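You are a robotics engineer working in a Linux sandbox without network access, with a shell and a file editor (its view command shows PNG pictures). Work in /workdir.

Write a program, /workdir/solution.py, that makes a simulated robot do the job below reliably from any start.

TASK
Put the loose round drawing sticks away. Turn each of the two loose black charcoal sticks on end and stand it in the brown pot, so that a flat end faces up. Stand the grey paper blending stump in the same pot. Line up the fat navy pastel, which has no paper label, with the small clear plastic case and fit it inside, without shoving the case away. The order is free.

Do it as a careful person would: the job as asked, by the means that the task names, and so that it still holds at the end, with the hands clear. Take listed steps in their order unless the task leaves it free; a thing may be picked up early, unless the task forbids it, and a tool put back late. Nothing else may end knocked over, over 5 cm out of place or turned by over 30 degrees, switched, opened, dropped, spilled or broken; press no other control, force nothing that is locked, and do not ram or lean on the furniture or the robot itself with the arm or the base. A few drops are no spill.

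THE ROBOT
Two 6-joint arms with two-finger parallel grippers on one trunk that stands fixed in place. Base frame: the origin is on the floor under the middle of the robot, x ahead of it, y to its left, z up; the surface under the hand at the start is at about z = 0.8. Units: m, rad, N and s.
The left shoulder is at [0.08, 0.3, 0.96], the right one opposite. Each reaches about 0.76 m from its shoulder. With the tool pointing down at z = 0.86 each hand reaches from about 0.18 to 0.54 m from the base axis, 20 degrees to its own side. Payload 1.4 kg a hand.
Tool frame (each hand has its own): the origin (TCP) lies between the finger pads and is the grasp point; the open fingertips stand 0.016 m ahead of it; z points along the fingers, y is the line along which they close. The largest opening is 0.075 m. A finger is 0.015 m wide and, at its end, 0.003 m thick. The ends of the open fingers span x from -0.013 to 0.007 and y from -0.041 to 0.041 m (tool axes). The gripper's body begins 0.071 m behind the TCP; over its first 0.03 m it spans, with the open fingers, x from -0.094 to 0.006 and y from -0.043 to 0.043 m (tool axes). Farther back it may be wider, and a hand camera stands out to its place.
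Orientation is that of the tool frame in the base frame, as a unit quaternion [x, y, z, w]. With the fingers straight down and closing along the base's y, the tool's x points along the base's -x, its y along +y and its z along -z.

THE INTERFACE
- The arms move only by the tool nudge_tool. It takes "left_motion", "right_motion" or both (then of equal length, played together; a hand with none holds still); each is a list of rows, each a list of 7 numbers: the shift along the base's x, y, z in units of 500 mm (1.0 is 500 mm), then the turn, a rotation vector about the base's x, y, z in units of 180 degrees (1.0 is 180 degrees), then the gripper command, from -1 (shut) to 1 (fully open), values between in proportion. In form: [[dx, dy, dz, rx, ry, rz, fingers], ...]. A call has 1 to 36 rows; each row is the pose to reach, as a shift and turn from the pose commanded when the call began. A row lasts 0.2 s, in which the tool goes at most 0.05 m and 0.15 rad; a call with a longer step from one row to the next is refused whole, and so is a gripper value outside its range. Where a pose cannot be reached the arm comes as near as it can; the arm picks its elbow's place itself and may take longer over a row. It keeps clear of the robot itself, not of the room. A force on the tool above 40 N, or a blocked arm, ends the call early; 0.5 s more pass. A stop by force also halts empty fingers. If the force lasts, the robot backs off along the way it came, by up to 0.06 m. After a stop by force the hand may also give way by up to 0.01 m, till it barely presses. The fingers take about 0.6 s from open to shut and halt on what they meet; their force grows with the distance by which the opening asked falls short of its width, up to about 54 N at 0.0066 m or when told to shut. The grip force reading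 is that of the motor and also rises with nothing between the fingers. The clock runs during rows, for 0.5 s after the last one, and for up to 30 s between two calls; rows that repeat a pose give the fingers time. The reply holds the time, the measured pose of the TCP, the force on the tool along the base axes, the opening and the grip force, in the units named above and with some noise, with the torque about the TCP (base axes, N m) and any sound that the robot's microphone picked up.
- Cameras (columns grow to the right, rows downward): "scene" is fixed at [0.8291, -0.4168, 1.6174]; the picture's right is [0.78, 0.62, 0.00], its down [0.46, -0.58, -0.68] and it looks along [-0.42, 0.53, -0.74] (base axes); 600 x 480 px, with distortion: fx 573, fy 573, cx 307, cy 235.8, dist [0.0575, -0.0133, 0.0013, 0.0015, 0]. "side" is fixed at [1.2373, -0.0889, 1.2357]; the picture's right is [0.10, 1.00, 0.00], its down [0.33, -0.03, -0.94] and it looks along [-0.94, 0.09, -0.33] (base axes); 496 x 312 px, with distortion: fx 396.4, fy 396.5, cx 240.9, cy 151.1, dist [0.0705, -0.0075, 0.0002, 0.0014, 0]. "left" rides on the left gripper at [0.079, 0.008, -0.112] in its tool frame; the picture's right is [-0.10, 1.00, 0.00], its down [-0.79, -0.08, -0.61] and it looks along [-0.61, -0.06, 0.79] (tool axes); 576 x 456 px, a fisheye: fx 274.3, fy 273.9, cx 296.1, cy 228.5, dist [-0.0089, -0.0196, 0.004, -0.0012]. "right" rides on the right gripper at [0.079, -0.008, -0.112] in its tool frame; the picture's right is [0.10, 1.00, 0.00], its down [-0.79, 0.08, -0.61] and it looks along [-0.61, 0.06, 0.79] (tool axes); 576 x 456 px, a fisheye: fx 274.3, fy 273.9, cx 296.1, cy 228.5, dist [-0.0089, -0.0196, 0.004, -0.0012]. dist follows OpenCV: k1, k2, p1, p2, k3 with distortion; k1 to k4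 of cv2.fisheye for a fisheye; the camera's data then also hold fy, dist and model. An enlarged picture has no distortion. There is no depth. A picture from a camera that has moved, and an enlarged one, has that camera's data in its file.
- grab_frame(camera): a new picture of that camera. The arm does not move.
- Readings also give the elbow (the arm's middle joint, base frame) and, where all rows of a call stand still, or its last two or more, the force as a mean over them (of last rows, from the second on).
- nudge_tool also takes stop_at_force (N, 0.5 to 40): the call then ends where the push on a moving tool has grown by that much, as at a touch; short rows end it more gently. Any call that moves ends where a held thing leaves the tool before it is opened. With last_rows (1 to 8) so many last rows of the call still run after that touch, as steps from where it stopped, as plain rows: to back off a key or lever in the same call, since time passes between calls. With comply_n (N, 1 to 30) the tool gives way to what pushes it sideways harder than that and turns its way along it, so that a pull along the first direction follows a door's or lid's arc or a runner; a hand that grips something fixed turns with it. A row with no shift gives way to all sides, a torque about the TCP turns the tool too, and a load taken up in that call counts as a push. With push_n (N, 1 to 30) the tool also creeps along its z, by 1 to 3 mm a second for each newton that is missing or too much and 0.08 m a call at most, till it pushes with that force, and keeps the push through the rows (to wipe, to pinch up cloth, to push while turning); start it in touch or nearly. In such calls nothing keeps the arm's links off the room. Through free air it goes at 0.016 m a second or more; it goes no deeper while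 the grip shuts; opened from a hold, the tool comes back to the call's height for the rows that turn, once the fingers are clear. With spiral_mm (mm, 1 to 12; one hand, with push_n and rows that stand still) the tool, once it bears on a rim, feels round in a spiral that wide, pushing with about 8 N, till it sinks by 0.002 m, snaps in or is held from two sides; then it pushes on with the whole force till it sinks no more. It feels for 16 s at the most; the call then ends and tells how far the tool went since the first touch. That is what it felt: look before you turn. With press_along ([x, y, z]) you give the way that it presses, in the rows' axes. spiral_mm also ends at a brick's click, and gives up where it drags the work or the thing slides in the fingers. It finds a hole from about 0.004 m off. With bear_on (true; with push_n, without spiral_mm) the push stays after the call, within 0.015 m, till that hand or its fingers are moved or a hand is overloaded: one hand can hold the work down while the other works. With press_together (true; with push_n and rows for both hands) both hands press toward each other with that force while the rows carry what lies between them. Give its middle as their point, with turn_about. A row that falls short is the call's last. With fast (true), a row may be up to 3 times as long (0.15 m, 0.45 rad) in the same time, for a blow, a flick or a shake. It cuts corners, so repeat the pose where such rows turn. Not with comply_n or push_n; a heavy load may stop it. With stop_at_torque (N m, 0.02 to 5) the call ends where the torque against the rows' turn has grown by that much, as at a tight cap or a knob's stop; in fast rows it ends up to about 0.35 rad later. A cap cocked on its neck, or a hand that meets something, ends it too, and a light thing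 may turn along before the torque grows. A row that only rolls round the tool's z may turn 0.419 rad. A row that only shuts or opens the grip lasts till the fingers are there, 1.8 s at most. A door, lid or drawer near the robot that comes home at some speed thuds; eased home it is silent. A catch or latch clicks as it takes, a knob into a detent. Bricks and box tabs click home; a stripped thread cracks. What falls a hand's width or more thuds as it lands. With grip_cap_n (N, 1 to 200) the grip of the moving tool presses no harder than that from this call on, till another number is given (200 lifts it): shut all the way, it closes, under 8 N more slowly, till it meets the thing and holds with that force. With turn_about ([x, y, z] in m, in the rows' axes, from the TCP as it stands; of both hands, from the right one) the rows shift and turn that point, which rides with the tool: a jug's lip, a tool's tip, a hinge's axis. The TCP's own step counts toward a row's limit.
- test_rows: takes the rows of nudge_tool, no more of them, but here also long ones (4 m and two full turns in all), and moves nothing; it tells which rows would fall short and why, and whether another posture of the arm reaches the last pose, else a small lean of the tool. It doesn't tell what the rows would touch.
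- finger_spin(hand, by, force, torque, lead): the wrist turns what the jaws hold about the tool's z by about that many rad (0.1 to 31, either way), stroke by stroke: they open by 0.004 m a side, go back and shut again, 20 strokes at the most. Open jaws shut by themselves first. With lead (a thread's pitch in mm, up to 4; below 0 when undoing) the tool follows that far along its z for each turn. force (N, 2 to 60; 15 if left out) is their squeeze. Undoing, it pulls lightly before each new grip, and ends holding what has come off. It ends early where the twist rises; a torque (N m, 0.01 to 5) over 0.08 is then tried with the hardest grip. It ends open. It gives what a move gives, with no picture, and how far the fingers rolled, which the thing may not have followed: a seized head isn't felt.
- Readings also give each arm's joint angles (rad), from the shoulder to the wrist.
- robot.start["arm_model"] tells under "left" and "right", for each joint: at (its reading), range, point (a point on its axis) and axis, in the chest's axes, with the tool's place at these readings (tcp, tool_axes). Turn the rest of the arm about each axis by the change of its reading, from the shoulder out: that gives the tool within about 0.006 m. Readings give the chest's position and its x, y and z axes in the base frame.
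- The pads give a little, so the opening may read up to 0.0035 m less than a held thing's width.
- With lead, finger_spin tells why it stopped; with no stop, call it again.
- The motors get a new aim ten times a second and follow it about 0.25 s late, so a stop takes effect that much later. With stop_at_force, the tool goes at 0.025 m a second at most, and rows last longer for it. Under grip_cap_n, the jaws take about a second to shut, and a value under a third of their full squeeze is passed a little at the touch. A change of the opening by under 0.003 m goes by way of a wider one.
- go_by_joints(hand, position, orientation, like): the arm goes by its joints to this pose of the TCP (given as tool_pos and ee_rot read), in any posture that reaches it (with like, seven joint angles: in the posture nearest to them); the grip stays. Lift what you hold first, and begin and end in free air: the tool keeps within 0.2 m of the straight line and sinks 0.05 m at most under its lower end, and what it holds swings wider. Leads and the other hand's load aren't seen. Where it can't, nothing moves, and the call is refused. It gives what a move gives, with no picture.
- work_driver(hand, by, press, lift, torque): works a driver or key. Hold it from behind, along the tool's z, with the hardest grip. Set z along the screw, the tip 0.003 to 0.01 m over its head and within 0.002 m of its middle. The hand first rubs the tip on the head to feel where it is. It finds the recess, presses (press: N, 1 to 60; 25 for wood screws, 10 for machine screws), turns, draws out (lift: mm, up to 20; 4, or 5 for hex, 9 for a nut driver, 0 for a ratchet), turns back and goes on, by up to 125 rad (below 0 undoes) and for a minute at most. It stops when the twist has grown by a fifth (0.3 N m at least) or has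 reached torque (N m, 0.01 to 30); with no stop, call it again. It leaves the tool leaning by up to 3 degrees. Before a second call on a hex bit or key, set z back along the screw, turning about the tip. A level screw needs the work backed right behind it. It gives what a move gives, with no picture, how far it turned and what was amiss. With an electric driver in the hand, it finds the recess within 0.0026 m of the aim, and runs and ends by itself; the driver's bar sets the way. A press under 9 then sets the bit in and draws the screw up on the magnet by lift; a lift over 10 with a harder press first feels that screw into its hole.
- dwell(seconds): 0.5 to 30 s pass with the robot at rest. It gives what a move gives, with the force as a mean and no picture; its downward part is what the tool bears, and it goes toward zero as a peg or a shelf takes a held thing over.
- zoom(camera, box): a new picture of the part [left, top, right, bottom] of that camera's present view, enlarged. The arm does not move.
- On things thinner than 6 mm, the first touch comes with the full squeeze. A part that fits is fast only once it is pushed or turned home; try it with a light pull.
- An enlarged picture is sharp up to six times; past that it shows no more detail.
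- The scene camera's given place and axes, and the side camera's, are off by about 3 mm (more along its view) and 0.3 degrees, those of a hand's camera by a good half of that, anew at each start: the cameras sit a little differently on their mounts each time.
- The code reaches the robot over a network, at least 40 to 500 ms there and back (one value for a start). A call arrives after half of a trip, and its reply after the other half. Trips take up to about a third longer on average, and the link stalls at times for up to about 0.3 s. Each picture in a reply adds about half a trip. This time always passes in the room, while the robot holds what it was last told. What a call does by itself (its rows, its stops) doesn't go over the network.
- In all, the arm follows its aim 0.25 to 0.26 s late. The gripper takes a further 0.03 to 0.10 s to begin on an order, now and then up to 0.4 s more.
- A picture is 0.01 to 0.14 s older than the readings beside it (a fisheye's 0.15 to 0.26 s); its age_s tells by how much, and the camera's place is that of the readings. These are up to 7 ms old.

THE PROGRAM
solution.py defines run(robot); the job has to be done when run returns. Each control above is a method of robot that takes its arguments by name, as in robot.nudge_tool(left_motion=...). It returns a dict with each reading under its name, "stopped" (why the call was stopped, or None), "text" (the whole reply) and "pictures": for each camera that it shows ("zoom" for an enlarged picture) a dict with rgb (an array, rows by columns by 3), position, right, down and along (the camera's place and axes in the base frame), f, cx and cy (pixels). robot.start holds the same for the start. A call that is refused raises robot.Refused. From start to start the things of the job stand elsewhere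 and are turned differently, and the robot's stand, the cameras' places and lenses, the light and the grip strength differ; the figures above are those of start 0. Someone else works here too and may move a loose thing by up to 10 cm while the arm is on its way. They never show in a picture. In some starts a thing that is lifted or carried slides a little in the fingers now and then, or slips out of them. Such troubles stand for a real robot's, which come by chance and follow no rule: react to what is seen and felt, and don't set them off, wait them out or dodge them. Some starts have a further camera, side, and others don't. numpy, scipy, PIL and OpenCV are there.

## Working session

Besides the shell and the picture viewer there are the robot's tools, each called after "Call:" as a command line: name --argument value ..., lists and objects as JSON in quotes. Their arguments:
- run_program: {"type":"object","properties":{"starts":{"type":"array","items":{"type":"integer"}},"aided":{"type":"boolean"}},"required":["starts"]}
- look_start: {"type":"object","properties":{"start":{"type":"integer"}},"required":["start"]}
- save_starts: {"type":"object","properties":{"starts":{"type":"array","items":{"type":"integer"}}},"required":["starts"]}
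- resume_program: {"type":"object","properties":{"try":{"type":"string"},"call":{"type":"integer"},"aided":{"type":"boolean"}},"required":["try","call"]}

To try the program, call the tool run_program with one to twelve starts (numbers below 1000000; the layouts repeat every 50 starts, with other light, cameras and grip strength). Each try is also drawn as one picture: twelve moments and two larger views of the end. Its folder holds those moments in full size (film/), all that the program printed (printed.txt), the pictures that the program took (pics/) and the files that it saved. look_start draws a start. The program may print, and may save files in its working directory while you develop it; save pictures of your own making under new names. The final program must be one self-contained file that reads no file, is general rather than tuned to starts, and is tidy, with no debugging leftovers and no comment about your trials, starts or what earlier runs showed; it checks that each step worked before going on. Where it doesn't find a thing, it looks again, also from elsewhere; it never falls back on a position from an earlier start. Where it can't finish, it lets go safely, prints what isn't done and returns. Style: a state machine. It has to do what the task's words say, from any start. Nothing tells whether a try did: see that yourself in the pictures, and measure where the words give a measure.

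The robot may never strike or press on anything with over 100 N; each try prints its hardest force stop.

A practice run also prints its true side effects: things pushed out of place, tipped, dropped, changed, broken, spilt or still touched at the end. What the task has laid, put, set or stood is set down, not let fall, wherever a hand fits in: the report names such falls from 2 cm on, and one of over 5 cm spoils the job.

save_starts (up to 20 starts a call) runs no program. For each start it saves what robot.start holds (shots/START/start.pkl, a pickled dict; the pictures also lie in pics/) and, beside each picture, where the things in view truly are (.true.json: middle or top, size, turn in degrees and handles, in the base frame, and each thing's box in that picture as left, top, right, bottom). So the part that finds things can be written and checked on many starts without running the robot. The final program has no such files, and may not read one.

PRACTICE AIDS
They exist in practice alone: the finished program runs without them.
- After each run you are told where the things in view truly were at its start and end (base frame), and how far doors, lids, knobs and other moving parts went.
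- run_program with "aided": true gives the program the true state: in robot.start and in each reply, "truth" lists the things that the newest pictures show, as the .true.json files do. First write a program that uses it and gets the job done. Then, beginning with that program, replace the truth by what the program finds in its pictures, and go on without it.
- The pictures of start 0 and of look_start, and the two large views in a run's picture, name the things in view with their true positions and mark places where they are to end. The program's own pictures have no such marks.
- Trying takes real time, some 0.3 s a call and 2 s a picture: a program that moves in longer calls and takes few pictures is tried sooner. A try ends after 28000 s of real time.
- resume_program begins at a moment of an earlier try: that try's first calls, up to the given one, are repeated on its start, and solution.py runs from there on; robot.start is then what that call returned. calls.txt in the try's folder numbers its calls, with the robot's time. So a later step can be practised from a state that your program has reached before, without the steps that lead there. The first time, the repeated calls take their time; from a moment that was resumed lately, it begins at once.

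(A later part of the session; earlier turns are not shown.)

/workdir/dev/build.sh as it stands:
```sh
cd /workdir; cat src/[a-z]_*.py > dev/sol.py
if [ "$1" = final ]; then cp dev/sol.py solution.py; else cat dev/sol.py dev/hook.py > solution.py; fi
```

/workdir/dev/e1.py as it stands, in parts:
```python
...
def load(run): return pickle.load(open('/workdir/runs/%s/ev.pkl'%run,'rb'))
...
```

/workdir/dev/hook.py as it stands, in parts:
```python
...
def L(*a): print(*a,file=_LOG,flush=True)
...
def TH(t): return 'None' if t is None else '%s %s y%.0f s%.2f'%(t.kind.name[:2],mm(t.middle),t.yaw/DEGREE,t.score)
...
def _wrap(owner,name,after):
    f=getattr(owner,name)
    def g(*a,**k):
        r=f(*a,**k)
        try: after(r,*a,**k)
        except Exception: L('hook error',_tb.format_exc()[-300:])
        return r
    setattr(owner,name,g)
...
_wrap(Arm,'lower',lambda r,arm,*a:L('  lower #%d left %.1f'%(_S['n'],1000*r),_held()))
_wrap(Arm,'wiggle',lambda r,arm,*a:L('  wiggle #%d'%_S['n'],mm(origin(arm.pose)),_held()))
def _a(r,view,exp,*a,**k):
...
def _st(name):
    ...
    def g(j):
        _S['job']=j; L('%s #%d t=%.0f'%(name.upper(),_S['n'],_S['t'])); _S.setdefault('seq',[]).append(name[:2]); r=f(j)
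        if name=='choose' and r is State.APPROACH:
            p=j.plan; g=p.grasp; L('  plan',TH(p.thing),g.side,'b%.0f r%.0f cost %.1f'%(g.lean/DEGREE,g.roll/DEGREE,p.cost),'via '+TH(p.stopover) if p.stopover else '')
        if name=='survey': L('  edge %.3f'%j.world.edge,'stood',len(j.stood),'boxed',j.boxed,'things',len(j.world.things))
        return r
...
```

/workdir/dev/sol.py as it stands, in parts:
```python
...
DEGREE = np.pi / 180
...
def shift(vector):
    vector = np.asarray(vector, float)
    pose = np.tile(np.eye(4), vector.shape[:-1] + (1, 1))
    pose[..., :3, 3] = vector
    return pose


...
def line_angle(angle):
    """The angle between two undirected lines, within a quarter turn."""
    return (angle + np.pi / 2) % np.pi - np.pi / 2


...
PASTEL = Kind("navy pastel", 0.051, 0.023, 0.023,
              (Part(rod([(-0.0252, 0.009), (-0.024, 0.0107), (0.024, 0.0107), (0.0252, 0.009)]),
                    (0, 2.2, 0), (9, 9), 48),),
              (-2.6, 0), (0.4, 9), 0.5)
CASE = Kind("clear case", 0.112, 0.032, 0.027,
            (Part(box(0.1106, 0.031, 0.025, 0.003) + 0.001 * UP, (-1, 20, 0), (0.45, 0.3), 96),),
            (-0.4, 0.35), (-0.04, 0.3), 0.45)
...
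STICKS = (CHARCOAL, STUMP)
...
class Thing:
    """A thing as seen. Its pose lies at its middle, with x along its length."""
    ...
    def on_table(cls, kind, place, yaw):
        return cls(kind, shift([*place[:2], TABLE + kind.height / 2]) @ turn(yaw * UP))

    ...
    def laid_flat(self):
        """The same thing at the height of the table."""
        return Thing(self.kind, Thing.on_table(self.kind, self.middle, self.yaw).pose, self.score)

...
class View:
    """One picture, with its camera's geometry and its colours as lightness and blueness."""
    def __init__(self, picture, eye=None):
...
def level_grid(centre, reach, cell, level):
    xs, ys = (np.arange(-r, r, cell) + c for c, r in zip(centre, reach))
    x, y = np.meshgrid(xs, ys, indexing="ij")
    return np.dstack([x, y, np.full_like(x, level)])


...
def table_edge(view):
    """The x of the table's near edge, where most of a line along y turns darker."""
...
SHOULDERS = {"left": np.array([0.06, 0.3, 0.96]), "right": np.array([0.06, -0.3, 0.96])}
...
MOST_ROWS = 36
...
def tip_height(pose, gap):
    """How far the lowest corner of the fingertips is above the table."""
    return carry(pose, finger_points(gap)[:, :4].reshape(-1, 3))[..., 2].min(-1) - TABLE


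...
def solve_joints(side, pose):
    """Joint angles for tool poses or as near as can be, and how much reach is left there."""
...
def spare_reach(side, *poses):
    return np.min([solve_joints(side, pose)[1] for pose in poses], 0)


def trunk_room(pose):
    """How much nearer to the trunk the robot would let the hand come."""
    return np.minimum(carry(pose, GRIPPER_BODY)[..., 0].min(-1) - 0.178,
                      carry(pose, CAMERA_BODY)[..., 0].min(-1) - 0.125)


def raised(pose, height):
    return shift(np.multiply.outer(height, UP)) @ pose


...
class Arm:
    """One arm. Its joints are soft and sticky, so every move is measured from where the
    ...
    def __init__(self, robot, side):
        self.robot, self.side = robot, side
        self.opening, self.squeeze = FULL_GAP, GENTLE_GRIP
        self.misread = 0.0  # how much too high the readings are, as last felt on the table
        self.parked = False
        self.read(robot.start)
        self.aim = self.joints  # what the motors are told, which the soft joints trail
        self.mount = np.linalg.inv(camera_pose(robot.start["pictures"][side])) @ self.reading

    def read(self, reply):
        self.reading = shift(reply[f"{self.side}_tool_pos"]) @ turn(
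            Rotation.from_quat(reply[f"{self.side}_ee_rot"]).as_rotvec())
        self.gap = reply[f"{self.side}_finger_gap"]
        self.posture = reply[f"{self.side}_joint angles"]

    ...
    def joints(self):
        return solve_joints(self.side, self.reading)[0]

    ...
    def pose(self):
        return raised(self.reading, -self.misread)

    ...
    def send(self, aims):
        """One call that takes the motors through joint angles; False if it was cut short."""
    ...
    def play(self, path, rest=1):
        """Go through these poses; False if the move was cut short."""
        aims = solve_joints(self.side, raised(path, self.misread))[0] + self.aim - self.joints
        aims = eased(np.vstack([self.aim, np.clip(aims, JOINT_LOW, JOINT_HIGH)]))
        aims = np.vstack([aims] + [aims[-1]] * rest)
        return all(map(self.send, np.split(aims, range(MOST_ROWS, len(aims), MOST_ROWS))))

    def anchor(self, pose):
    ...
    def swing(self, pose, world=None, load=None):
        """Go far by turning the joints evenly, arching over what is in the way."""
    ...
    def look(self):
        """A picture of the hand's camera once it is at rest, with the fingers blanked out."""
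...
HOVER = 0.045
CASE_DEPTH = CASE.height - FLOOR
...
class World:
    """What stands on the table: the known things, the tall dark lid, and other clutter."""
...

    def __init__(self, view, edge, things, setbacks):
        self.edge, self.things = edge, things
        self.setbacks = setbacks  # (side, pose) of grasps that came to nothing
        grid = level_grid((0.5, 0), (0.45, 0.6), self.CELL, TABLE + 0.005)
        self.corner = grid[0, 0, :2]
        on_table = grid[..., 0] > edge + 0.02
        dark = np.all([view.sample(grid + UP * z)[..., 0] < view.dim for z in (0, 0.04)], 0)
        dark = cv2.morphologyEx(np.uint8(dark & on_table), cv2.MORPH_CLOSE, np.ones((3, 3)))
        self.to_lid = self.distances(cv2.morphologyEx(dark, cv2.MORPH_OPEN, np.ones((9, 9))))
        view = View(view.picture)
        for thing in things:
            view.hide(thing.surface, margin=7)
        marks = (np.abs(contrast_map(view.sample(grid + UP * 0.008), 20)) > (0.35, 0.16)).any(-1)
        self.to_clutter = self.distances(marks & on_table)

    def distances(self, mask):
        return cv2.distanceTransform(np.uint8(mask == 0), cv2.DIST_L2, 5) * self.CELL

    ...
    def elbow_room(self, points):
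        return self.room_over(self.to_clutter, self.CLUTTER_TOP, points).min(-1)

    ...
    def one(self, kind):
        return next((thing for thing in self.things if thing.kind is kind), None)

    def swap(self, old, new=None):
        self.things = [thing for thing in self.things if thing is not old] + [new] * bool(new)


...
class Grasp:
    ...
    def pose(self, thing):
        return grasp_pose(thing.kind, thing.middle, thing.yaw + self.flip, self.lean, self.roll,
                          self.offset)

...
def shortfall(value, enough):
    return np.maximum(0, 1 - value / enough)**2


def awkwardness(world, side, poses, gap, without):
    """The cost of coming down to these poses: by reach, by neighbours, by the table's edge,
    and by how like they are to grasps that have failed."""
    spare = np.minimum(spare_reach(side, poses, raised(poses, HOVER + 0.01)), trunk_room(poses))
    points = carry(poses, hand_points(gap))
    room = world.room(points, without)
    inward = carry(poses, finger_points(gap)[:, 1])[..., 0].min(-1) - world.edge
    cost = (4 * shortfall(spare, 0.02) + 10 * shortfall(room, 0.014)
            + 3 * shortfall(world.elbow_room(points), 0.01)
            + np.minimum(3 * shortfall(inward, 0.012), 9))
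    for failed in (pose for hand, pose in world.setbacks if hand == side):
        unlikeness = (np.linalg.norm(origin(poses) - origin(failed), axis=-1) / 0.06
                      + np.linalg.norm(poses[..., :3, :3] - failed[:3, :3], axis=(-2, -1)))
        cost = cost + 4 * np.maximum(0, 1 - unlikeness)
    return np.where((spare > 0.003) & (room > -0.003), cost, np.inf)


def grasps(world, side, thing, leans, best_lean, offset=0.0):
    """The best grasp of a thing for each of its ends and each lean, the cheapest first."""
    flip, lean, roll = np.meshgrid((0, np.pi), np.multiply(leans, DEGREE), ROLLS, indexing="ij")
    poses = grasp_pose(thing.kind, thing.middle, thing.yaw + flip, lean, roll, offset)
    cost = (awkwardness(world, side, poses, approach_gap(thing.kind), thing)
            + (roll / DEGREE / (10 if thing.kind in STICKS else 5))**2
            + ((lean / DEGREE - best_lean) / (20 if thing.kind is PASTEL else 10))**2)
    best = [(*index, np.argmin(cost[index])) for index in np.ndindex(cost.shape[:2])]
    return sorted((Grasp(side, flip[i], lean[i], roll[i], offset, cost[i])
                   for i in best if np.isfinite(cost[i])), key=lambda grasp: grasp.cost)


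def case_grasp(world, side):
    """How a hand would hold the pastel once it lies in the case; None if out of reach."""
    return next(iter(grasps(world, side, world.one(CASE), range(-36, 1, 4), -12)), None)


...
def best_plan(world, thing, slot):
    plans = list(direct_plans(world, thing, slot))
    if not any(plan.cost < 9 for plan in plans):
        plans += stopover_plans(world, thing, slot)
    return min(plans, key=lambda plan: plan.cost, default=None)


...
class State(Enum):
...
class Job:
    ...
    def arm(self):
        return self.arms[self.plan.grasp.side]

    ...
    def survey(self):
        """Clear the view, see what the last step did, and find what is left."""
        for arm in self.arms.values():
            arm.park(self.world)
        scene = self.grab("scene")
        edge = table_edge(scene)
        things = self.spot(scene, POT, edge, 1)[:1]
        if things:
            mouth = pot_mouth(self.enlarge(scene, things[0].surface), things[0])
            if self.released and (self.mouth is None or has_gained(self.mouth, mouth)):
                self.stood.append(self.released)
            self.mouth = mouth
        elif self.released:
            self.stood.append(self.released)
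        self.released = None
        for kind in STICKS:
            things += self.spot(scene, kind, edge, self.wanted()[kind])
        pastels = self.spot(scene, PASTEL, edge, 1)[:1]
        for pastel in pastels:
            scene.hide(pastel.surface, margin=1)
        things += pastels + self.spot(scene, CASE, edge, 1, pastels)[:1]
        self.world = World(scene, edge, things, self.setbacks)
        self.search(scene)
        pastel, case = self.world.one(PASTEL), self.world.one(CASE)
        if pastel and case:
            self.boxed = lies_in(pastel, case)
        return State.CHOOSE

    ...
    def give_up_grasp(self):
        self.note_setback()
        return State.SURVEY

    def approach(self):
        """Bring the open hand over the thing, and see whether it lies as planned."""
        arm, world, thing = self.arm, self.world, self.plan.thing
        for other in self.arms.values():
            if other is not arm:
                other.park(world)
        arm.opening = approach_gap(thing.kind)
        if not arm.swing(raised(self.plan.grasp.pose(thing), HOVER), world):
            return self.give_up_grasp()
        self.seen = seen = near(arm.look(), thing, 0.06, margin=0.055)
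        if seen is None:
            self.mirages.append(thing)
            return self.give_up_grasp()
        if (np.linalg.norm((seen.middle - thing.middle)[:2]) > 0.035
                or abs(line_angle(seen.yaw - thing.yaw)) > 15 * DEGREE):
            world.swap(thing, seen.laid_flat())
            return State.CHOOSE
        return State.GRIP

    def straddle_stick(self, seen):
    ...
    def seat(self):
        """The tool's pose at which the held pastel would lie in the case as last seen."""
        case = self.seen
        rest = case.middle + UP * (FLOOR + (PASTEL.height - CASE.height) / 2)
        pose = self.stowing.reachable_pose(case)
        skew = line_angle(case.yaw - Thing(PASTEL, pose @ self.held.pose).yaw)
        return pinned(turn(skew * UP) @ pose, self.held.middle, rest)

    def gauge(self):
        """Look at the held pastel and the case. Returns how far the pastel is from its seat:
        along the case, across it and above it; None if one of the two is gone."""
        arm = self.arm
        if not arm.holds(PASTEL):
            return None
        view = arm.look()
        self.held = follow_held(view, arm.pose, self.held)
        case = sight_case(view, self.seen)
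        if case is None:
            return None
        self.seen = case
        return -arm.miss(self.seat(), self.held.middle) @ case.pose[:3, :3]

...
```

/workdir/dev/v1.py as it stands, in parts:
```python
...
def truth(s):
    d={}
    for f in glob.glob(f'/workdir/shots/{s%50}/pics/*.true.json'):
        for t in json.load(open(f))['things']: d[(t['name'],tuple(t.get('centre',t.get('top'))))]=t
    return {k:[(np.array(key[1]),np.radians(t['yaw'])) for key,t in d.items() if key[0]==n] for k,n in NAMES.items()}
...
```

View /tmp/e.png

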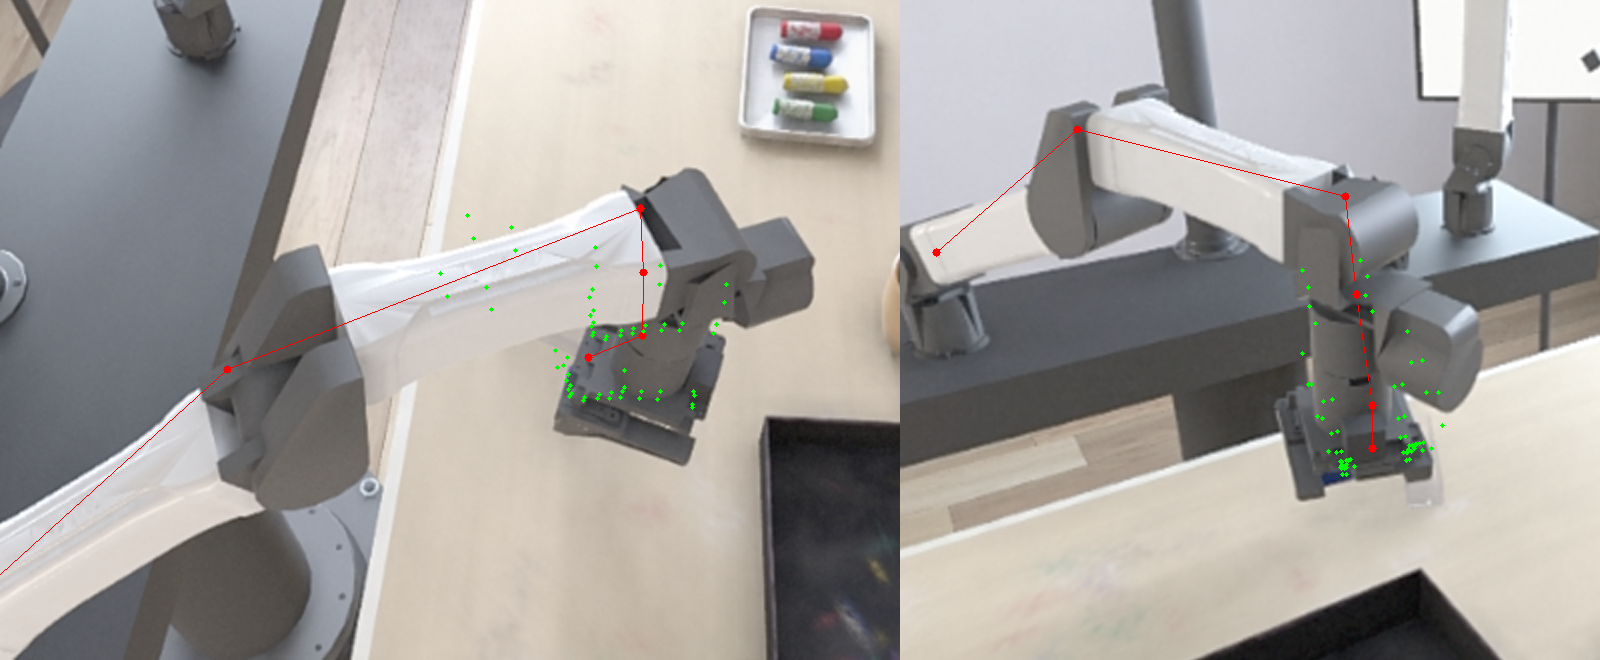

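```bash
cd /workdir/dev; cat > j4.py <<'EOF'
import re,glob,numpy as np
rows=[];n=0
for run in sorted(glob.glob('/workdir/runs/0*')):
    if int(run.split('/')[-1][:3]) not in (18,19,20,22,32,38,54): continue
    try: L=open(run+'/moves.txt').read().split('\n')
    except OSError: continue
    for l in L:
        m=re.match(r'#(\d+) t\S+ (\S+) (\w) rows\d+ cmd (\S+) got (\S+) at (\S+) F (\[.*?\]).*el(\S+)',l)
        if not m: continue
        c,g=(np.array(list(map(float,m.group(i).split(',')))) for i in (4,5))
        if 'rise' in m.group(2) and c[2]>55:
            n+=1; rows.append((np.linalg.norm((g-c)[:2]),run.split('/')[-1],m.group(1),m.group(2),m.group(3),m.group(4),m.group(5),m.group(6),m.group(7),m.group(8)))
rows.sort(reverse=True)
for r in rows[:30]: print('%.0f'%r[0],*r[1:])
print(n,np.percentile([r[0] for r in rows],[50,75,90,95,99]))
EOF
python j4.py
```

```text
46 054_start320 132 send<go<rise r 1,0,65 41,23,60 465,-19,878 [-11  -7  -5] 0.81
28 022_start129 161 go<_g<rise l -6,2,57 20,-8,61 558,164,916 [ 5 -1 -1] 0.46
17 020_start48 100 go<_g<rise r -1,-0,65 14,9,73 485,30,900 [-10  -5  -5] 0.55
17 032_start218 51 go<_g<rise l 3,1,64 -13,-5,49 336,268,866 [ 1 -1 -4] 2.35
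17 054_start317 100 send<go<rise l 2,-3,64 -10,9,41 315,107,860 [-1 -1 -2] 1.83
17 019_start26 26 go<_g<rise l 3,-2,64 -11,7,31 479,146,847 [ 0  1 -2] 1.34
16 032_start129 99 go<_g<rise l 4,0,64 -12,-0,42 346,240,854 [ 0  0 -2] 2.13
16 054_start426 27 send<go<rise l 3,-2,64 -10,7,30 480,146,846 [ 0 -1 -2] 1.33
15 054_start320 152 send<go<rise r 18,11,59 31,19,41 457,-25,859 [ 1  1 -4] 0.84
15 019_start29 56 go<_g<rise l 3,0,64 -12,-2,37 445,218,853 [ 0  0 -3] 1.86
15 018_start39 130 go<_g<rise r 2,3,64 -3,-11,34 342,6,844 [ 0  1 -2] 1.77
15 054_start409 118 send<go<rise r 1,2,65 -6,-11,37 395,117,854 [ 0  0 -2] 0.78
14 032_start244 18 go<_g<rise l 3,-0,65 -11,-2,37 521,144,856 [ 0  0 -2] 1.38
14 022_start116 20 go<_g<rise l 2,-1,65 -12,0,37 506,68,857 [ 1  1 -2] 1.18
14 054_start408 19 send<go<rise l 3,-0,65 -11,0,43 462,159,859 [ 0  0 -2] 1.48
14 019_start29 92 go<_g<rise l 2,-0,65 -12,-0,45 407,149,861 [ 0  0 -2] 1.83
14 020_start47 50 go<_g<rise r 1,2,65 -6,-10,41 387,6,854 [-1  0 -2] 1.53
14 022_start125 55 go<_g<rise l 2,-1,65 -11,3,40 466,124,853 [ 0  0 -3] 1.43
13 022_start129 82 go<_g<rise l 3,-0,64 -10,2,38 406,155,853 [-1  0 -3] 1.87
13 054_start408 148 send<go<rise r 2,1,65 -11,-0,42 494,-50,864 [ 0  0 -2] 0.96
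13 022_start147 54 go<_g<rise r 1,2,65 -6,-9,42 386,8,855 [-1  0 -2] 1.33
13 022_start129 178 go<_g<rise l 3,-0,65 -10,1,36 505,136,849 [-1  0 -2] 0.98
13 018_start9 97 go<_g<rise r 1,2,65 -6,-9,37 411,117,854 [ 1  1 -2] 0.81
13 032_start233 148 go<_g<rise l 2,0,65 -11,0,48 411,299,864 [ 0  0 -2] 1.67
13 032_start126 23 go<_g<rise l 3,-2,65 -7,6,33 479,150,849 [ 0  0 -1] 1.34
13 019_start35 124 go<_g<rise r 1,2,65 -5,-9,41 379,25,859 [ 3  7 -2] 1.41
12 019_start16 51 go<_g<rise l 2,-1,65 -10,2,40 507,69,860 [ 0  1 -2] 1.10
12 018_start25 52 go<_g<rise l 1,-1,65 -9,6,46 458,121,865 [-3  2 -3] 1.34
12 019_start17 79 go<_g<rise l 3,-0,64 -9,2,48 347,187,864 [ 0  0 -2] 1.88
12 018_start39 91 go<_g<rise l 1,-2,65 -4,9,39 415,-61,856 [ 0  0 -2] 1.27
339 [ 4.12310563  7.07106781 11.76375993 13.63056786 17.04337849]
```

```bash
cd /workdir; python - <<'EOF'
def sub(p,a,b):
    s=open(p).read(); assert s.count(a)==1,(p,a,s.count(a)); open(p,'w').write(s.replace(a,b))
sub('src/c_arm.py','''        self.parked = False
        self.read(robot.start)
''','''        self.wrist_stop = np.inf  # the wrist's reading at which it was felt to bend no farther
        self.parked = False
        self.read(robot.start)
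''')
sub('src/c_arm.py','''        return all(map(self.send, np.split(aims, range(MOST_ROWS, len(aims), MOST_ROWS))))
''','''        whole = all(map(self.send, np.split(aims, range(MOST_ROWS, len(aims), MOST_ROWS))))
        self.relieve_wrist()
        return whole

    def relieve_wrist(self):
        """A bent wrist that trails far in free air has met its stop sooner than it reads."""
        bend, lag = self.joints[3], self.aim[3] - self.joints[3]
        if lag > 0.12 and bend > 1 and tip_height(self.pose, self.gap) > 0.03:
            self.wrist_stop = min(self.wrist_stop, bend)
            self.send(np.linspace(self.aim, self.aim - np.eye(6)[3] * (lag - 0.02), 8)[1:])
''')
sub('src/d_plan.py','''    def __init__(self, view, edge, things, setbacks):
        self.edge, self.things = edge, things
''','''    def __init__(self, view, edge, things, arms, setbacks):
        self.edge, self.things, self.arms = edge, things, arms
''')
sub('src/d_plan.py','''    """The cost of coming down to these poses: by reach, by neighbours, by the table's edge,
    and by how like they are to grasps that have failed."""
    spare = np.minimum(spare_reach(side, poses, raised(poses, HOVER + 0.01)), trunk_room(poses))
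''','''    """The cost of coming down to these poses: by reach, by the wrist's stop, by neighbours,
    by the table's edge, and by how like they are to grasps that have failed."""
    hover = raised(poses, HOVER + 0.01)
    spare = np.minimum(spare_reach(side, poses, hover), trunk_room(poses))
    bend = solve_joints(side, hover)[0][..., 3]
''')
sub('src/d_plan.py','''    cost = (4 * shortfall(spare, 0.02) + 10 * shortfall(room, 0.014)
            + 3 * shortfall(world.elbow_room(points), 0.01)
''','''    cost = (4 * shortfall(spare, 0.02) + 3 * shortfall(world.arms[side].wrist_stop - bend, 0.2)
            + 10 * shortfall(room, 0.014) + 3 * shortfall(world.elbow_room(points), 0.01)
''')
sub('src/e_job.py','World(scene, edge, things, self.setbacks)','World(scene, edge, things, self.arms, self.setbacks)')
sub('src/e_job.py','''        if (np.linalg.norm((seen.middle - thing.middle)[:2]) > 0.035
                or abs(line_angle(seen.yaw - thing.yaw)) > 15 * DEGREE):
            world.swap(thing, seen.laid_flat())
            return State.CHOOSE
        return State.GRIP
''','''        if (np.linalg.norm((seen.middle - thing.middle)[:2]) < 0.04
                and abs(line_angle(seen.yaw - thing.yaw)) < 15 * DEGREE):
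            return State.GRIP
        moved = seen.laid_flat()
        world.swap(thing, moved)
        return State.CHOOSE if best_plan(world, moved, len(self.stood)) else self.give_up_grasp()
''')
sub('src/e_job.py','''        arm = self.arm
        arm.swing(raised(self.seat() @ shift([-0.06, 0, 0]), CASE_DEPTH + 0.045), self.world,
                  self.held)
        view = arm.look()
''','''        arm, world, seat = self.arm, self.world, self.seat()
        steps = np.array([[-0.06, 0, 0], [-0.04, -0.08, 0], [-0.04, 0.08, 0]]) @ seat[:3, :3].T
        poses = shift(steps * [1, 1, 0]) @ seat
        costs = awkwardness(world, arm.side, poses, arm.gap, world.one(CASE)) + [0, 1, 1]
        if np.isinf(costs).all():
            return None
        arm.swing(raised(poses[np.argmin(costs)], CASE_DEPTH + 0.035), world, self.held)
        view = arm.look()
''')
sub('dev/hook.py','''_wrap(Arm,'wiggle',''','''_rw=Arm.relieve_wrist
def _rel(arm):
    b,l,h=arm.joints[3],arm.aim[3]-arm.joints[3],tip_height(arm.pose,arm.gap)
    if l>0.07 and b>0.9: L('  WRIST #%d %s bend %.2f lag %.2f h %.0f el %.2f'%(_S['n'],arm.side[0],b,l,1000*h,arm.joints[2]))
    _rw(arm)
Arm.relieve_wrist=_rel
_wrap(Job,'peer_at_case',lambda r,j:L('  peer',TH(r)))
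_wrap(Arm,'wiggle',''')
sub('dev/hook.py',"""    if name=='survey': L(""","""    if name=='align' and j.stowing: L('  stowing b%.0f r%.0f cost %.1f'%(j.stowing.lean/DEGREE,j.stowing.roll/DEGREE,j.stowing.cost))
        if name=='survey': L(""")
EOF
sh dev/build.sh; python -c "import ast;ast.parse(open('solution.py').read())"; awk 'length>100' src/*.py; grep -n "World(" dev/*.py | grep -v sol.py | grep -v good | head
```

```text
dev/p1.py:5:    w=World(v,table_edge(v),th,[])
dev/sol_old.py:1252:        self.world = World(scene, edge, things, self.setbacks)
```

Call:
run_program --starts '[320,129,48]' --aided true

```text
start 320: the program ran to its end; ended at 373 s after 166 calls; force stops 1, the hardest at 40 N; side effects: none; picture: runs/058_start320/film.png
truly, at the start (base frame, m): charcoal stick middle [0.55, 0.16, 0.805], turned -90.0 degrees; brush water pot middle [0.73, 0.042, 0.842], turned -101.0 degrees; charcoal stick middle [0.507, 0.241, 0.805], turned -71.0 degrees; paper blending stump middle [0.361, 0.168, 0.807], turned -167.0 degrees; fat pastel middle [0.422, -0.07, 0.811], turned 79.0 degrees; clear case top [0.428, 0.024, 0.804], turned 157.0 degrees; square pastel middle [0.61, -0.404, 0.815], turned -90.0 degrees; green working pastel middle [0.644, 0.277, 0.812], turned -7.0 degrees; blue working pastel middle [0.644, 0.349, 0.812], turned -7.0 degrees; pastel dish middle [0.65, 0.33, 0.807], turned -94.0 degrees; yellow working pastel middle [0.656, 0.313, 0.812], turned -1.0 degrees; square pastel middle [0.61, -0.451, 0.815], turned -90.0 degrees; red working pastel middle [0.656, 0.385, 0.812], turned -1.0 degrees; square pastel middle [0.63, -0.45, 0.815], turned -90.0 degrees; clear pastel case middle [0.428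, 0.024, 0.813], turned 157.0 degrees; square pastel middle [0.61, -0.498, 0.815], turned -89.0 degrees
truly, at the end (base frame, m): charcoal stick middle [0.734, 0.02, 0.865], turned 105.0 degrees; brush water pot middle [0.73, 0.042, 0.842], turned -101.0 degrees; charcoal stick middle [0.754, 0.039, 0.866], turned 132.0 degrees; paper blending stump middle [0.746, 0.029, 0.872], turned 126.0 degrees; fat pastel middle [0.443, 0.033, 0.815], turned 166.0 degrees; clear case top [0.44, 0.035, 0.804], turned 165.0 degrees; square pastel middle [0.61, -0.451, 0.815], turned -90.0 degrees; square pastel middle [0.61, -0.404, 0.815], turned -90.0 degrees; square pastel middle [0.61, -0.498, 0.815], turned -89.0 degrees; square pastel middle [0.61, -0.544, 0.815], turned -90.0 degrees; square pastel middle [0.63, -0.45, 0.815], turned -90.0 degrees; square pastel middle [0.63, -0.404, 0.815], turned -89.0 degrees; square pastel middle [0.63, -0.498, 0.814], turned -90.0 degrees; square pastel middle [0.61, -0.592, 0.815], turned -90.0 degrees; square pastel middle [0.63, -0.545, 0.814], turned -90.0 degrees; square pastel middle [0.65, -0.45, 0.815], turned -90.0 degrees
STOP 157 stopped in row 8 (right hand): the force on the tool passed its limit at 40 N (t
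Everything is put away.
ap gr st ap gr st ap ap gr st ap gr al re al in t=367

start 129: the program ran to its end; ended at 351 s after 160 calls; force stops 0; side effects: none; picture: runs/058_start129/film.png
truly, at the start (base frame, m): charcoal stick middle [0.551, 0.088, 0.805], turned 98.0 degrees; brush water pot middle [0.764, 0.001, 0.842], turned 32.0 degrees; charcoal stick middle [0.473, 0.17, 0.805], turned 116.0 degrees; paper blending stump middle [0.41, 0.11, 0.807], turned -90.0 degrees; fat pastel middle [0.359, 0.047, 0.811], turned -168.0 degrees; clear case top [0.527, -0.122, 0.804], turned -57.0 degrees; clear pastel case middle [0.527, -0.122, 0.813], turned -57.0 degrees; blue working pastel middle [0.644, 0.299, 0.812], turned -7.0 degrees; pastel dish middle [0.65, 0.28, 0.807], turned -94.0 degrees; green working pastel middle [0.644, 0.227, 0.812], turned -7.0 degrees; red working pastel middle [0.656, 0.335, 0.812], turned -1.0 degrees; yellow working pastel middle [0.656, 0.263, 0.812], turned -1.0 degrees; square pastel middle [0.61, -0.454, 0.815], turned -90.0 degrees; square pastel middle [0.63, -0.454, 0.815], turned -89.0 degrees; square pastel middle [0.61, -0.501, 0.815], turned -90.0 degrees; square pastel middle [0.65, -0.453, 0.815], turned -90.0 degrees
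truly, at the end (base frame, m): charcoal stick middle [0.76, 0.013, 0.86], turned 81.0 degrees; brush water pot middle [0.764, 0.001, 0.842], turned 32.0 degrees; charcoal stick middle [0.764, -0.021, 0.865], turned 81.0 degrees; paper blending stump middle [0.777, 0.021, 0.874], turned -112.0 degrees; fat pastel middle [0.525, -0.124, 0.815], turned 122.0 degrees; clear case top [0.526, -0.122, 0.804], turned -58.0 degrees; square pastel middle [0.61, -0.454, 0.815], turned -90.0 degrees; square pastel middle [0.61, -0.501, 0.815], turned -90.0 degrees; square pastel middle [0.61, -0.548, 0.815], turned -89.0 degrees; square pastel middle [0.63, -0.454, 0.815], turned -89.0 degrees; square pastel middle [0.61, -0.594, 0.815], turned -90.0 degrees; square pastel middle [0.63, -0.5, 0.815], turned -90.0 degrees; square pastel middle [0.63, -0.548, 0.814], turned -90.0 degrees; square pastel middle [0.61, -0.642, 0.815], turned -90.0 degrees; square pastel middle [0.65, -0.453, 0.815], turned -90.0 degrees; square pastel middle [0.63, -0.595, 0.814], turned -90.0 degrees
Everything is put away.
ap gr st ap gr st ap gr st ap gr al in al in t=346

start 48: the program ran to its end; ended at 356 s after 153 calls; force stops 0; side effects: none; picture: runs/058_start48/film.png
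truly, at the start (base frame, m): charcoal stick middle [0.575, 0.024, 0.805], turned 98.0 degrees; brush water pot middle [0.728, 0.036, 0.842], turned 32.0 degrees; charcoal stick middle [0.528, 0.066, 0.805], turned -87.0 degrees; paper blending stump middle [0.436, 0.151, 0.807], turned 134.0 degrees; fat pastel middle [0.472, 0.011, 0.811], turned 29.0 degrees; clear case top [0.428, -0.137, 0.804], turned -116.0 degrees; clear pastel case middle [0.428, -0.137, 0.813], turned -116.0 degrees; blue working pastel middle [0.694, 0.299, 0.812], turned -7.0 degrees; square pastel middle [0.66, -0.454, 0.815], turned -90.0 degrees; green working pastel middle [0.694, 0.227, 0.812], turned -7.0 degrees; pastel dish middle [0.7, 0.28, 0.807], turned -94.0 degrees; yellow working pastel middle [0.706, 0.263, 0.812], turned -1.0 degrees; red working pastel middle [0.706, 0.335, 0.812], turned -1.0 degrees; square pastel middle [0.68, -0.454, 0.815], turned -89.0 degrees; square pastel middle [0.66, -0.501, 0.815], turned -90.0 degrees; square pastel middle [0.7, -0.453, 0.815], turned -90.0 degrees
truly, at the end (base frame, m): charcoal stick middle [0.747, 0.026, 0.864], turned 3.0 degrees; brush water pot middle [0.728, 0.036, 0.842], turned 32.0 degrees; charcoal stick middle [0.747, 0.051, 0.865], turned -178.0 degrees; paper blending stump middle [0.75, 0.039, 0.873], turned -179.0 degrees; fat pastel middle [0.432, -0.135, 0.815], turned 63.0 degrees; clear case top [0.429, -0.137, 0.804], turned -117.0 degrees; clear pastel case middle [0.429, -0.137, 0.813], turned -117.0 degrees
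Everything is put away.
ap gr st ap gr st ap gr al in ap gr st t=350
```

```bash
cd /workdir; awk '/plan na/{f=1} f' runs/058_start320/log.txt | cut -c1-190 | head -70; grep -E '^#(14[0-9]|15[0-9]) ' runs/058_start320/moves.txt | cut -c1-200; grep -H WRIST runs/058_*/log.txt
```

```text
  plan na 414,-69,812 y81 s0.81 right b-10 r3 cost 1.4 
APPROACH #108 t=238
  swing #109 r True to 409,-67,870 miss -1.9,-1.2,-6.8 gap74.9
  near #110 na 436,-39,814 y73 s0.87 d 21.9,29.4,2.0  T[na 422,-70,811 y79 t0]
GRIP #110 t=251
  settle #111 r True to 431,-37,827 miss 0.0,0.2,-1.8 gap74.9
  settle #115 r True to 421,-37,823 miss 3.4,2.0,-2.2 gap74.6
  settle #119 r True to 422,-38,823 miss 2.0,0.7,-1.4 gap74.6
  settle #123 r True to 423,-39,822 miss -1.0,-1.5,-2.0 gap74.6
  fingers #125 0 gap 52.6 at 427,-32,822  =>  T[bl 746,29,872 y126 t76 f801] T[po 730,42,842 y-101 t0]
ALIGN #126 t=282
  swing #127 r True to 420,23,876 miss -3.2,3.9,3.6 gap52.6
  held #128 -0.4,0.0,12.5 -> -5.1,-1.3,13.2 b0->-0 s0.76  true-in-tool 29,-17,12 wt0  T[na 427,-13,854 y160 t16]
  near #128 None d   T[cl 428,24,813 y157 t0]
  case #128 None  T[cl 428,24,813 y157 t0]
  stowing b-12 r0 cost 0.0
RELOCATE #128 t=288
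  swing #129 r True to 358,86,885 miss 2.4,-0.6,5.7 gap52.6
  held #130 -5.1,-1.3,13.2 -> -6.7,-0.2,15.7 b-0->0 s0.72  true-in-tool 33,-23,12 wt1  T[na 366,49,861 y163 t17]
  near #130 cl 426,68,831 y157 s0.69 d 4.7,42.9,17.4  T[cl 428,24,813 y157 t0]
  peer cl 426,68,814 y157 s0.69
ALIGN #130 t=293
  swing #131 r True to 421,59,877 miss 0.6,-3.6,-4.4 gap52.6
  held #132 -6.7,-0.2,15.7 -> -5.2,0.5,13.6 b0->0 s0.73  true-in-tool 34,-15,13 wt0  T[na 424,29,859 y164 t13]
  near #132 cl 436,67,828 y157 s0.64 d 10.8,-1.9,14.2  T[cl 428,24,813 y157 t0]
  case #132 cl 436,67,827 y155 s0.66  T[cl 428,24,813 y157 t0]
  GAUGE 9.5,2.1,40.9 true 6,-3,44 ct0
  settle #134 r True to 433,59,870 miss -0.2,0.1,0.6 gap52.6
  held #135 -5.2,0.5,13.6 -> -4.9,0.7,13.2 b0->0 s0.74  true-in-tool 35,-13,14 wt0  T[na 434,25,846 y163 t14]
  near #135 cl 438,67,826 y158 s0.66 d 1.8,-0.2,-1.7  T[cl 428,24,813 y157 t0]
  case #135 cl 436,66,827 y153 s0.67  T[cl 428,24,813 y157 t0]
  GAUGE -2.7,0.4,28.9 true -5,-3,31 ct0
  settle #138 r True to 433,58,863 miss -0.5,-0.7,-4.3 gap52.6
  held #139 -4.9,0.7,13.2 -> -4.6,-1.1,12.3 b0->0 s0.74  true-in-tool 34,-14,14 wt0  T[na 435,26,845 y161 t14]
  near #139 cl 444,72,819 y160 s0.51 d 7.2,5.9,-8.3  T[cl 429,26,813 y159 t0]
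  case #139 cl 437,67,827 y156 s0.66  T[cl 429,26,813 y159 t0]
  GAUGE -5.5,1.8,27.3 true -6,-2,30 ct0
  settle #142 r True to 433,61,863 miss 0.3,1.0,-1.1 gap52.6
  held #143 -4.6,-1.1,12.3 -> -3.7,-0.7,11.1 b0->0 s0.76  true-in-tool 36,-15,13 wt0  T[na 434,24,842 y162 t14]
  near #143 cl 447,78,811 y161 s0.51 d 10.2,10.4,-16.4  T[cl 429,26,813 y159 t0]
  case #143 cl 436,69,826 y157 s0.66  T[cl 429,26,813 y159 t0]
  GAUGE -4.4,4.7,25.6 true -5,0,27 ct0
  settle #145 r True to 433,64,861 miss 0.6,0.1,-0.1 gap52.6
  held #147 -3.7,-0.7,11.1 -> -4.6,0.6,12.2 b0->-0 s0.75  true-in-tool 37,-16,13 wt0  T[na 436,28,841 y163 t14]
  near #147 cl 438,72,825 y162 s0.63 d 1.8,3.0,-1.4  T[cl 430,28,813 y161 t0]
  case #147 cl 436,72,827 y157 s0.65  T[cl 430,28,813 y161 t0]
  GAUGE -3.0,0.9,24.0 true -6,-2,26 ct0
  settle #150 r True to 434,64,862 miss -0.0,-0.5,0.0 gap52.6
  held #151 -4.6,0.6,12.2 -> -4.6,0.6,12.2 b-0->-0 s0.75  true-in-tool 37,-13,13 wt0  T[na 435,29,839 y165 t14]
  near #151 cl 439,72,826 y163 s0.62 d 3.1,0.6,-1.1  T[cl 431,29,813 y161 t0]
  case #151 cl 438,72,827 y158 s0.66  T[cl 431,29,813 y161 t0]
  GAUGE -1.8,0.7,22.1 true -4,-1,24 ct0
  stowing b-16 r0 cost 0.2
INSERT #151 t=343
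  go #152 miss -0.9,-1.5,-6.6  T[na 437,31,836 y165 t14] T[cl 432,31,813 y163 t0]
  go #153 miss 0.9,-0.0,-1.2  T[na 436,30,832 y165 t14] T[cl 432,31,813 y163 t0]
  fingers #154 63 gap 62.4 at 436,66,858  T[na 436,30,832 y165 t14] T[cl 432,31,813 y163 t0] =>  T[na 436,30,815 y165 t6] T[cl 432,31,813 y163 t0]
  go #155 miss -0.8,-1.1,-2.0  T[na 436,30,815 y165 t6] T[cl 432,31,813 y163 t0]
  fingers #156 75 gap 74.4 at 438,67,879  T[na 436,30,815 y165 t6] T[cl 432,31,813 y163 t0] =>  T[na 436,30,815 y165 t6] T[cl 432,31,813 y163 t0]
   STOPPED stopped in row 8 (right hand): the force on the tool passed its limit at 40 N (the readings are from after the stop); the commanded pose is now the measured one
  go #157 miss -25.2,-21.2,47.5  T[na 443,33,815 y166 t23] T[cl 440,35,813 y165 t0]
  near #160 na 460,89,832 y171 s0.68 d 22.5,17.0,4.3  T[na 443,33,815 y166 t23]
  near #160 None d   T[cl 440,35,813 y165 t0]
SURVEY #160 t=356
  swing #161 r True to 220,-470,950 miss -1.7,0.9,-14.8 gap37.9
  spot po po 725,41,842 y0 s0.84
  spot ch 
  spot bl 
  spot na na 436,36,812 y165 s0.79
  spot cl cl 433,36,814 y164 s0.81
#140 t318.9 send<go<settle r rows10 cmd -1,3,-5 got 1,3,2 at 435,62,869 F [2 4 1]  T[na 437,27,847 y162 t13] T[cl 429,26,813 y159 t0] | el0.77 G20 
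#141 t321.6 send<go<settle r rows9 cmd -2,-1,-6 got -3,-3,-13 at 432,59,856 F [5 5 0]  T[na 435,24,834 y162 t14] T[cl 429,26,813 y159 t0] | el0.79 G19 
#142 t324.9 send<go<settle r rows12 cmd 1,2,7 got 1,1,8 at 433,60,864 F [5 5 0]  T[na 434,24,842 y162 t14] T[cl 429,26,813 y159 t0] | el0.74 G20 
#144 t329.4 send<go<settle r rows11 cmd 0,5,-3 got 1,3,-5 at 434,63,859 F [7 6 0]  T[na 436,27,835 y163 t14] T[cl 430,28,813 y161 t0] | el0.75 G19 
#145 t332.5 send<go<settle r rows11 cmd -1,0,2 got -2,0,2 at 432,64,861 F [-7 -6 -3]  T[na 435,28,839 y163 t14] T[cl 430,28,813 y161 t0] | el0.75 G19 
#148 t337.5 send<go<settle r rows11 cmd 0,1,-1 got 1,2,-1 at 433,65,860 F [5 6 0]  T[na 434,28,837 y164 t15] T[cl 431,29,813 y161 t0] | el0.70 G20 
#149 t340.5 send<go<settle r rows11 cmd 1,-1,2 got 0,-1,3 at 433,65,862 F [5 5 0]  T[na 433,28,839 y165 t15] T[cl 431,29,813 y161 t0] | el0.68 G20 
#150 t343.4 send<go<settle r rows10 cmd 1,-1,-0 got 1,-0,-0 at 434,65,862 F [ 6  6 -1]  T[na 435,29,839 y165 t14] T[cl 431,29,813 y161 t0] | el0.72 G19 
#152 t346.5 send<go<insert r rows4 cmd 1,1,-10 got 2,1,-3 at 436,66,859 F [ 9 10  1]  T[na 437,31,836 y165 t14] T[cl 432,31,813 y163 t0] | el0.73 G20 
#153 t347.9 send<go<insert r rows3 cmd -1,-2,-7 got -2,-2,-5 at 435,64,854 F [-1  0 -1]  T[na 436,30,832 y165 t14] T[cl 432,31,813 y163 t0] | el0.75 G20 
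#154 t349.5 send<set_fingers<_set r rows1 cmd 0,0,0 got 2,2,5 at 436,66,858 F [2 2 2]  T[na 436,30,815 y165 t6] T[cl 432,31,813 y163 t0] | el0.73 G0 
#155 t352.0 send<go<rise r rows8 cmd 0,0,18 got 1,1,20 at 437,67,878 F [-7 -7 -1]  T[na 436,30,815 y165 t6] T[cl 432,31,813 y163 t0] | el0.64 G0 
#156 t353.2 send<set_fingers<_set r rows1 cmd 0,0,0 got 0,0,0 at 438,67,879 F [-1 -2  0]  T[na 436,30,815 y165 t6] T[cl 432,31,813 y163 t0] | el0.64 G0 
#157 t355.7 send<go<rise r rows13 cmd -5,-5,42 got 25,21,-3 at 463,89,876 F [ 3  2 -2]  T[na 443,33,815 y166 t23] T[cl 440,35,813 y165 t0] | el0.56 G0 stops so far: 1, the hardest at 40 N / stopped in
```

```bash
cd /workdir/dev; cat p1.py; ls ../shots | wc -l; ls ../shots | sort -n | tr '\n' ' '
```

```text
from v1 import *
for s in range(int(sys.argv[1]),int(sys.argv[2])):
    st=pickle.load(open(f'/workdir/shots/{s}/start.pkl','rb')); v=View(st['pictures']['scene']); T=truth(s); t0=time.time()
    th=[Thing.on_table(k,p,y) for k in T for p,y in T[k]]
    w=World(v,table_edge(v),th,[])
    # the unparked grippers would count as lid
    g=level_grid((0.5,0),(0.45,0.6),0.004,0.8); m=(w.to_lid==0)
    n,lab,stt,cen=cv2.connectedComponentsWithStats(np.uint8(m)); keep=[i for i in range(1,n) if cen[i][1]*0.004+0.05>0.52]
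    w.to_lid=w.distances(np.isin(lab,keep)); w.to_clutter[g[...,0]<0.42]=0.05
    o='%2d '%s; slot=0
    for t in th[:4]:
        p=best_plan(w,t,slot); slot+=1
        if p is None: o+='| NONE '; continue
        g=p.grasp; o+='| %s%s b%3.0f r%3.0f %4.1f '%('*' if p.stopover else ' ',g.side[0],g.lean/DEGREE,g.roll/DEGREE,p.cost)
        w.swap(t)
    print(o,'%.0fs'%(time.time()-t0))
54
0 1 2 3 4 5 6 7 8 9 10 11 12 13 14 15 16 17 18 19 20 21 22 23 24 25 26 27 28 29 30 31 32 33 34 35 36 37 38 39 40 41 42 43 44 45 46 47 48 49 317 320 401 411 
```

```bash
cd /workdir/dev; cat > p2.py <<'EOF'
from v1 import *
import sol, types
src=open('sol.py').read()
a=src.index('def awkwardness'); b=src.index('def grasps(')
base=src[a:b]
arms={s:types.SimpleNamespace(wrist_stop=np.inf) for s in SHOULDERS}
for s in range(50):
    st=pickle.load(open(f'/workdir/shots/{s}/start.pkl','rb')); v=View(st['pictures']['scene']); T=truth(s)
    th=[Thing.on_table(k,p,y) for k in T for p,y in T[k] if k not in STICKS]
    w=World(v,table_edge(v),th,arms,[])
    g=level_grid((0.5,0),(0.45,0.6),0.004,0.8); m=(w.to_lid==0)
    n,lab,stt,cen=cv2.connectedComponentsWithStats(np.uint8(m)); keep=[i for i in range(1,n) if cen[i][1]*0.004+0.05>0.52]
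    w.to_lid=w.distances(np.isin(lab,keep)); w.to_clutter[g[...,0]<0.6]=0.05
    o='%2d '%s
    for e in ('0.02','0.032'):
        exec(base.replace('shortfall(spare, 0.02)','shortfall(spare, %s)'%e),sol.__dict__)
        p=sol.best_plan(w,w.one(PASTEL),0); gr=p.grasp; c=sol.case_grasp(w,gr.side)
        def sp(g,t):
            j,r=solve_joints(g.side,raised(g.pose(t),0.055)); return 'el%.2f w%.2f'%(j[2],j[3])
        o+='| %s%s b%3.0f r%3.0f %s  case %s %4.1f '%('*' if p.stopover else ' ',gr.side[0],gr.lean/DEGREE,gr.roll/DEGREE,sp(gr,p.thing),c and 'b%3.0f r%3.0f %s'%(c.lean/DEGREE,c.roll/DEGREE,sp(c,w.one(CASE))),p.cost)
    x=o.split('|'); 
    if x[1][:-6]!=x[2][:-6]: print(o)
EOF
python p2.py
```

```text
 0 |  r b 10 r  3 el0.74 w1.29  case b-12 r  0 el1.22 w1.15  0.8 |  r b 15 r  3 el0.81 w1.23  case b-12 r  0 el1.22 w1.15  1.4 
 4 |  r b  0 r  0 el0.90 w1.33  case b-12 r  0 el1.93 w0.98  0.0 |  r b -5 r  0 el1.10 w1.16  case b-12 r  0 el1.93 w0.98  0.1 
 7 |  r b  0 r  0 el0.82 w1.37  case b-12 r  0 el1.55 w0.96  0.0 |  r b -5 r  0 el0.96 w1.25  case b-12 r  0 el1.55 w0.96  0.1 
11 |  l b-25 r  0 el0.84 w0.92  case b-24 r  0 el0.80 w0.98  3.0 |  l b-25 r  0 el0.84 w0.92  case b-24 r  3 el0.87 w0.93  3.9 
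12 |  r b  0 r  0 el1.37 w1.13  case b-16 r  0 el0.76 w1.12  0.2 |  r b  0 r  0 el1.37 w1.13  case b-20 r  0 el0.98 w0.94  0.6 
19 |  r b  0 r  0 el1.54 w1.06  case b-12 r  0 el0.86 w1.16  0.0 |  r b  0 r  0 el1.54 w1.06  case b-16 r  0 el1.04 w1.02  0.2 
23 |  r b  0 r  0 el1.35 w1.14  case b-12 r  0 el0.87 w1.15  0.0 |  r b  0 r  0 el1.35 w1.14  case b-16 r  0 el1.06 w0.99  0.2 
29 |  r b  0 r  0 el0.87 w1.34  case b-12 r  0 el0.80 w1.18  0.0 |  r b -5 r  0 el1.01 w1.23  case b-16 r  0 el1.01 w1.02  0.2 
34 |  r b  0 r  0 el1.18 w1.21  case b-12 r  0 el1.39 w1.19  0.0 |  r b  0 r  0 el1.18 w1.21  case b-12 r  0 el1.43 w1.07  0.0 
44 |  r b-15 r  0 el0.80 w1.13  case b-12 r -3 el0.77 w1.33  1.0 |  r b-20 r  0 el1.05 w0.93  case b-12 r -3 el0.77 w1.33  2.1 
48 |  r b  5 r -3 el0.69 w1.36  case b-12 r  0 el1.55 w0.94  0.9 |  r b  5 r -6 el0.88 w1.22  case b-12 r  0 el1.55 w0.94  1.6 
```

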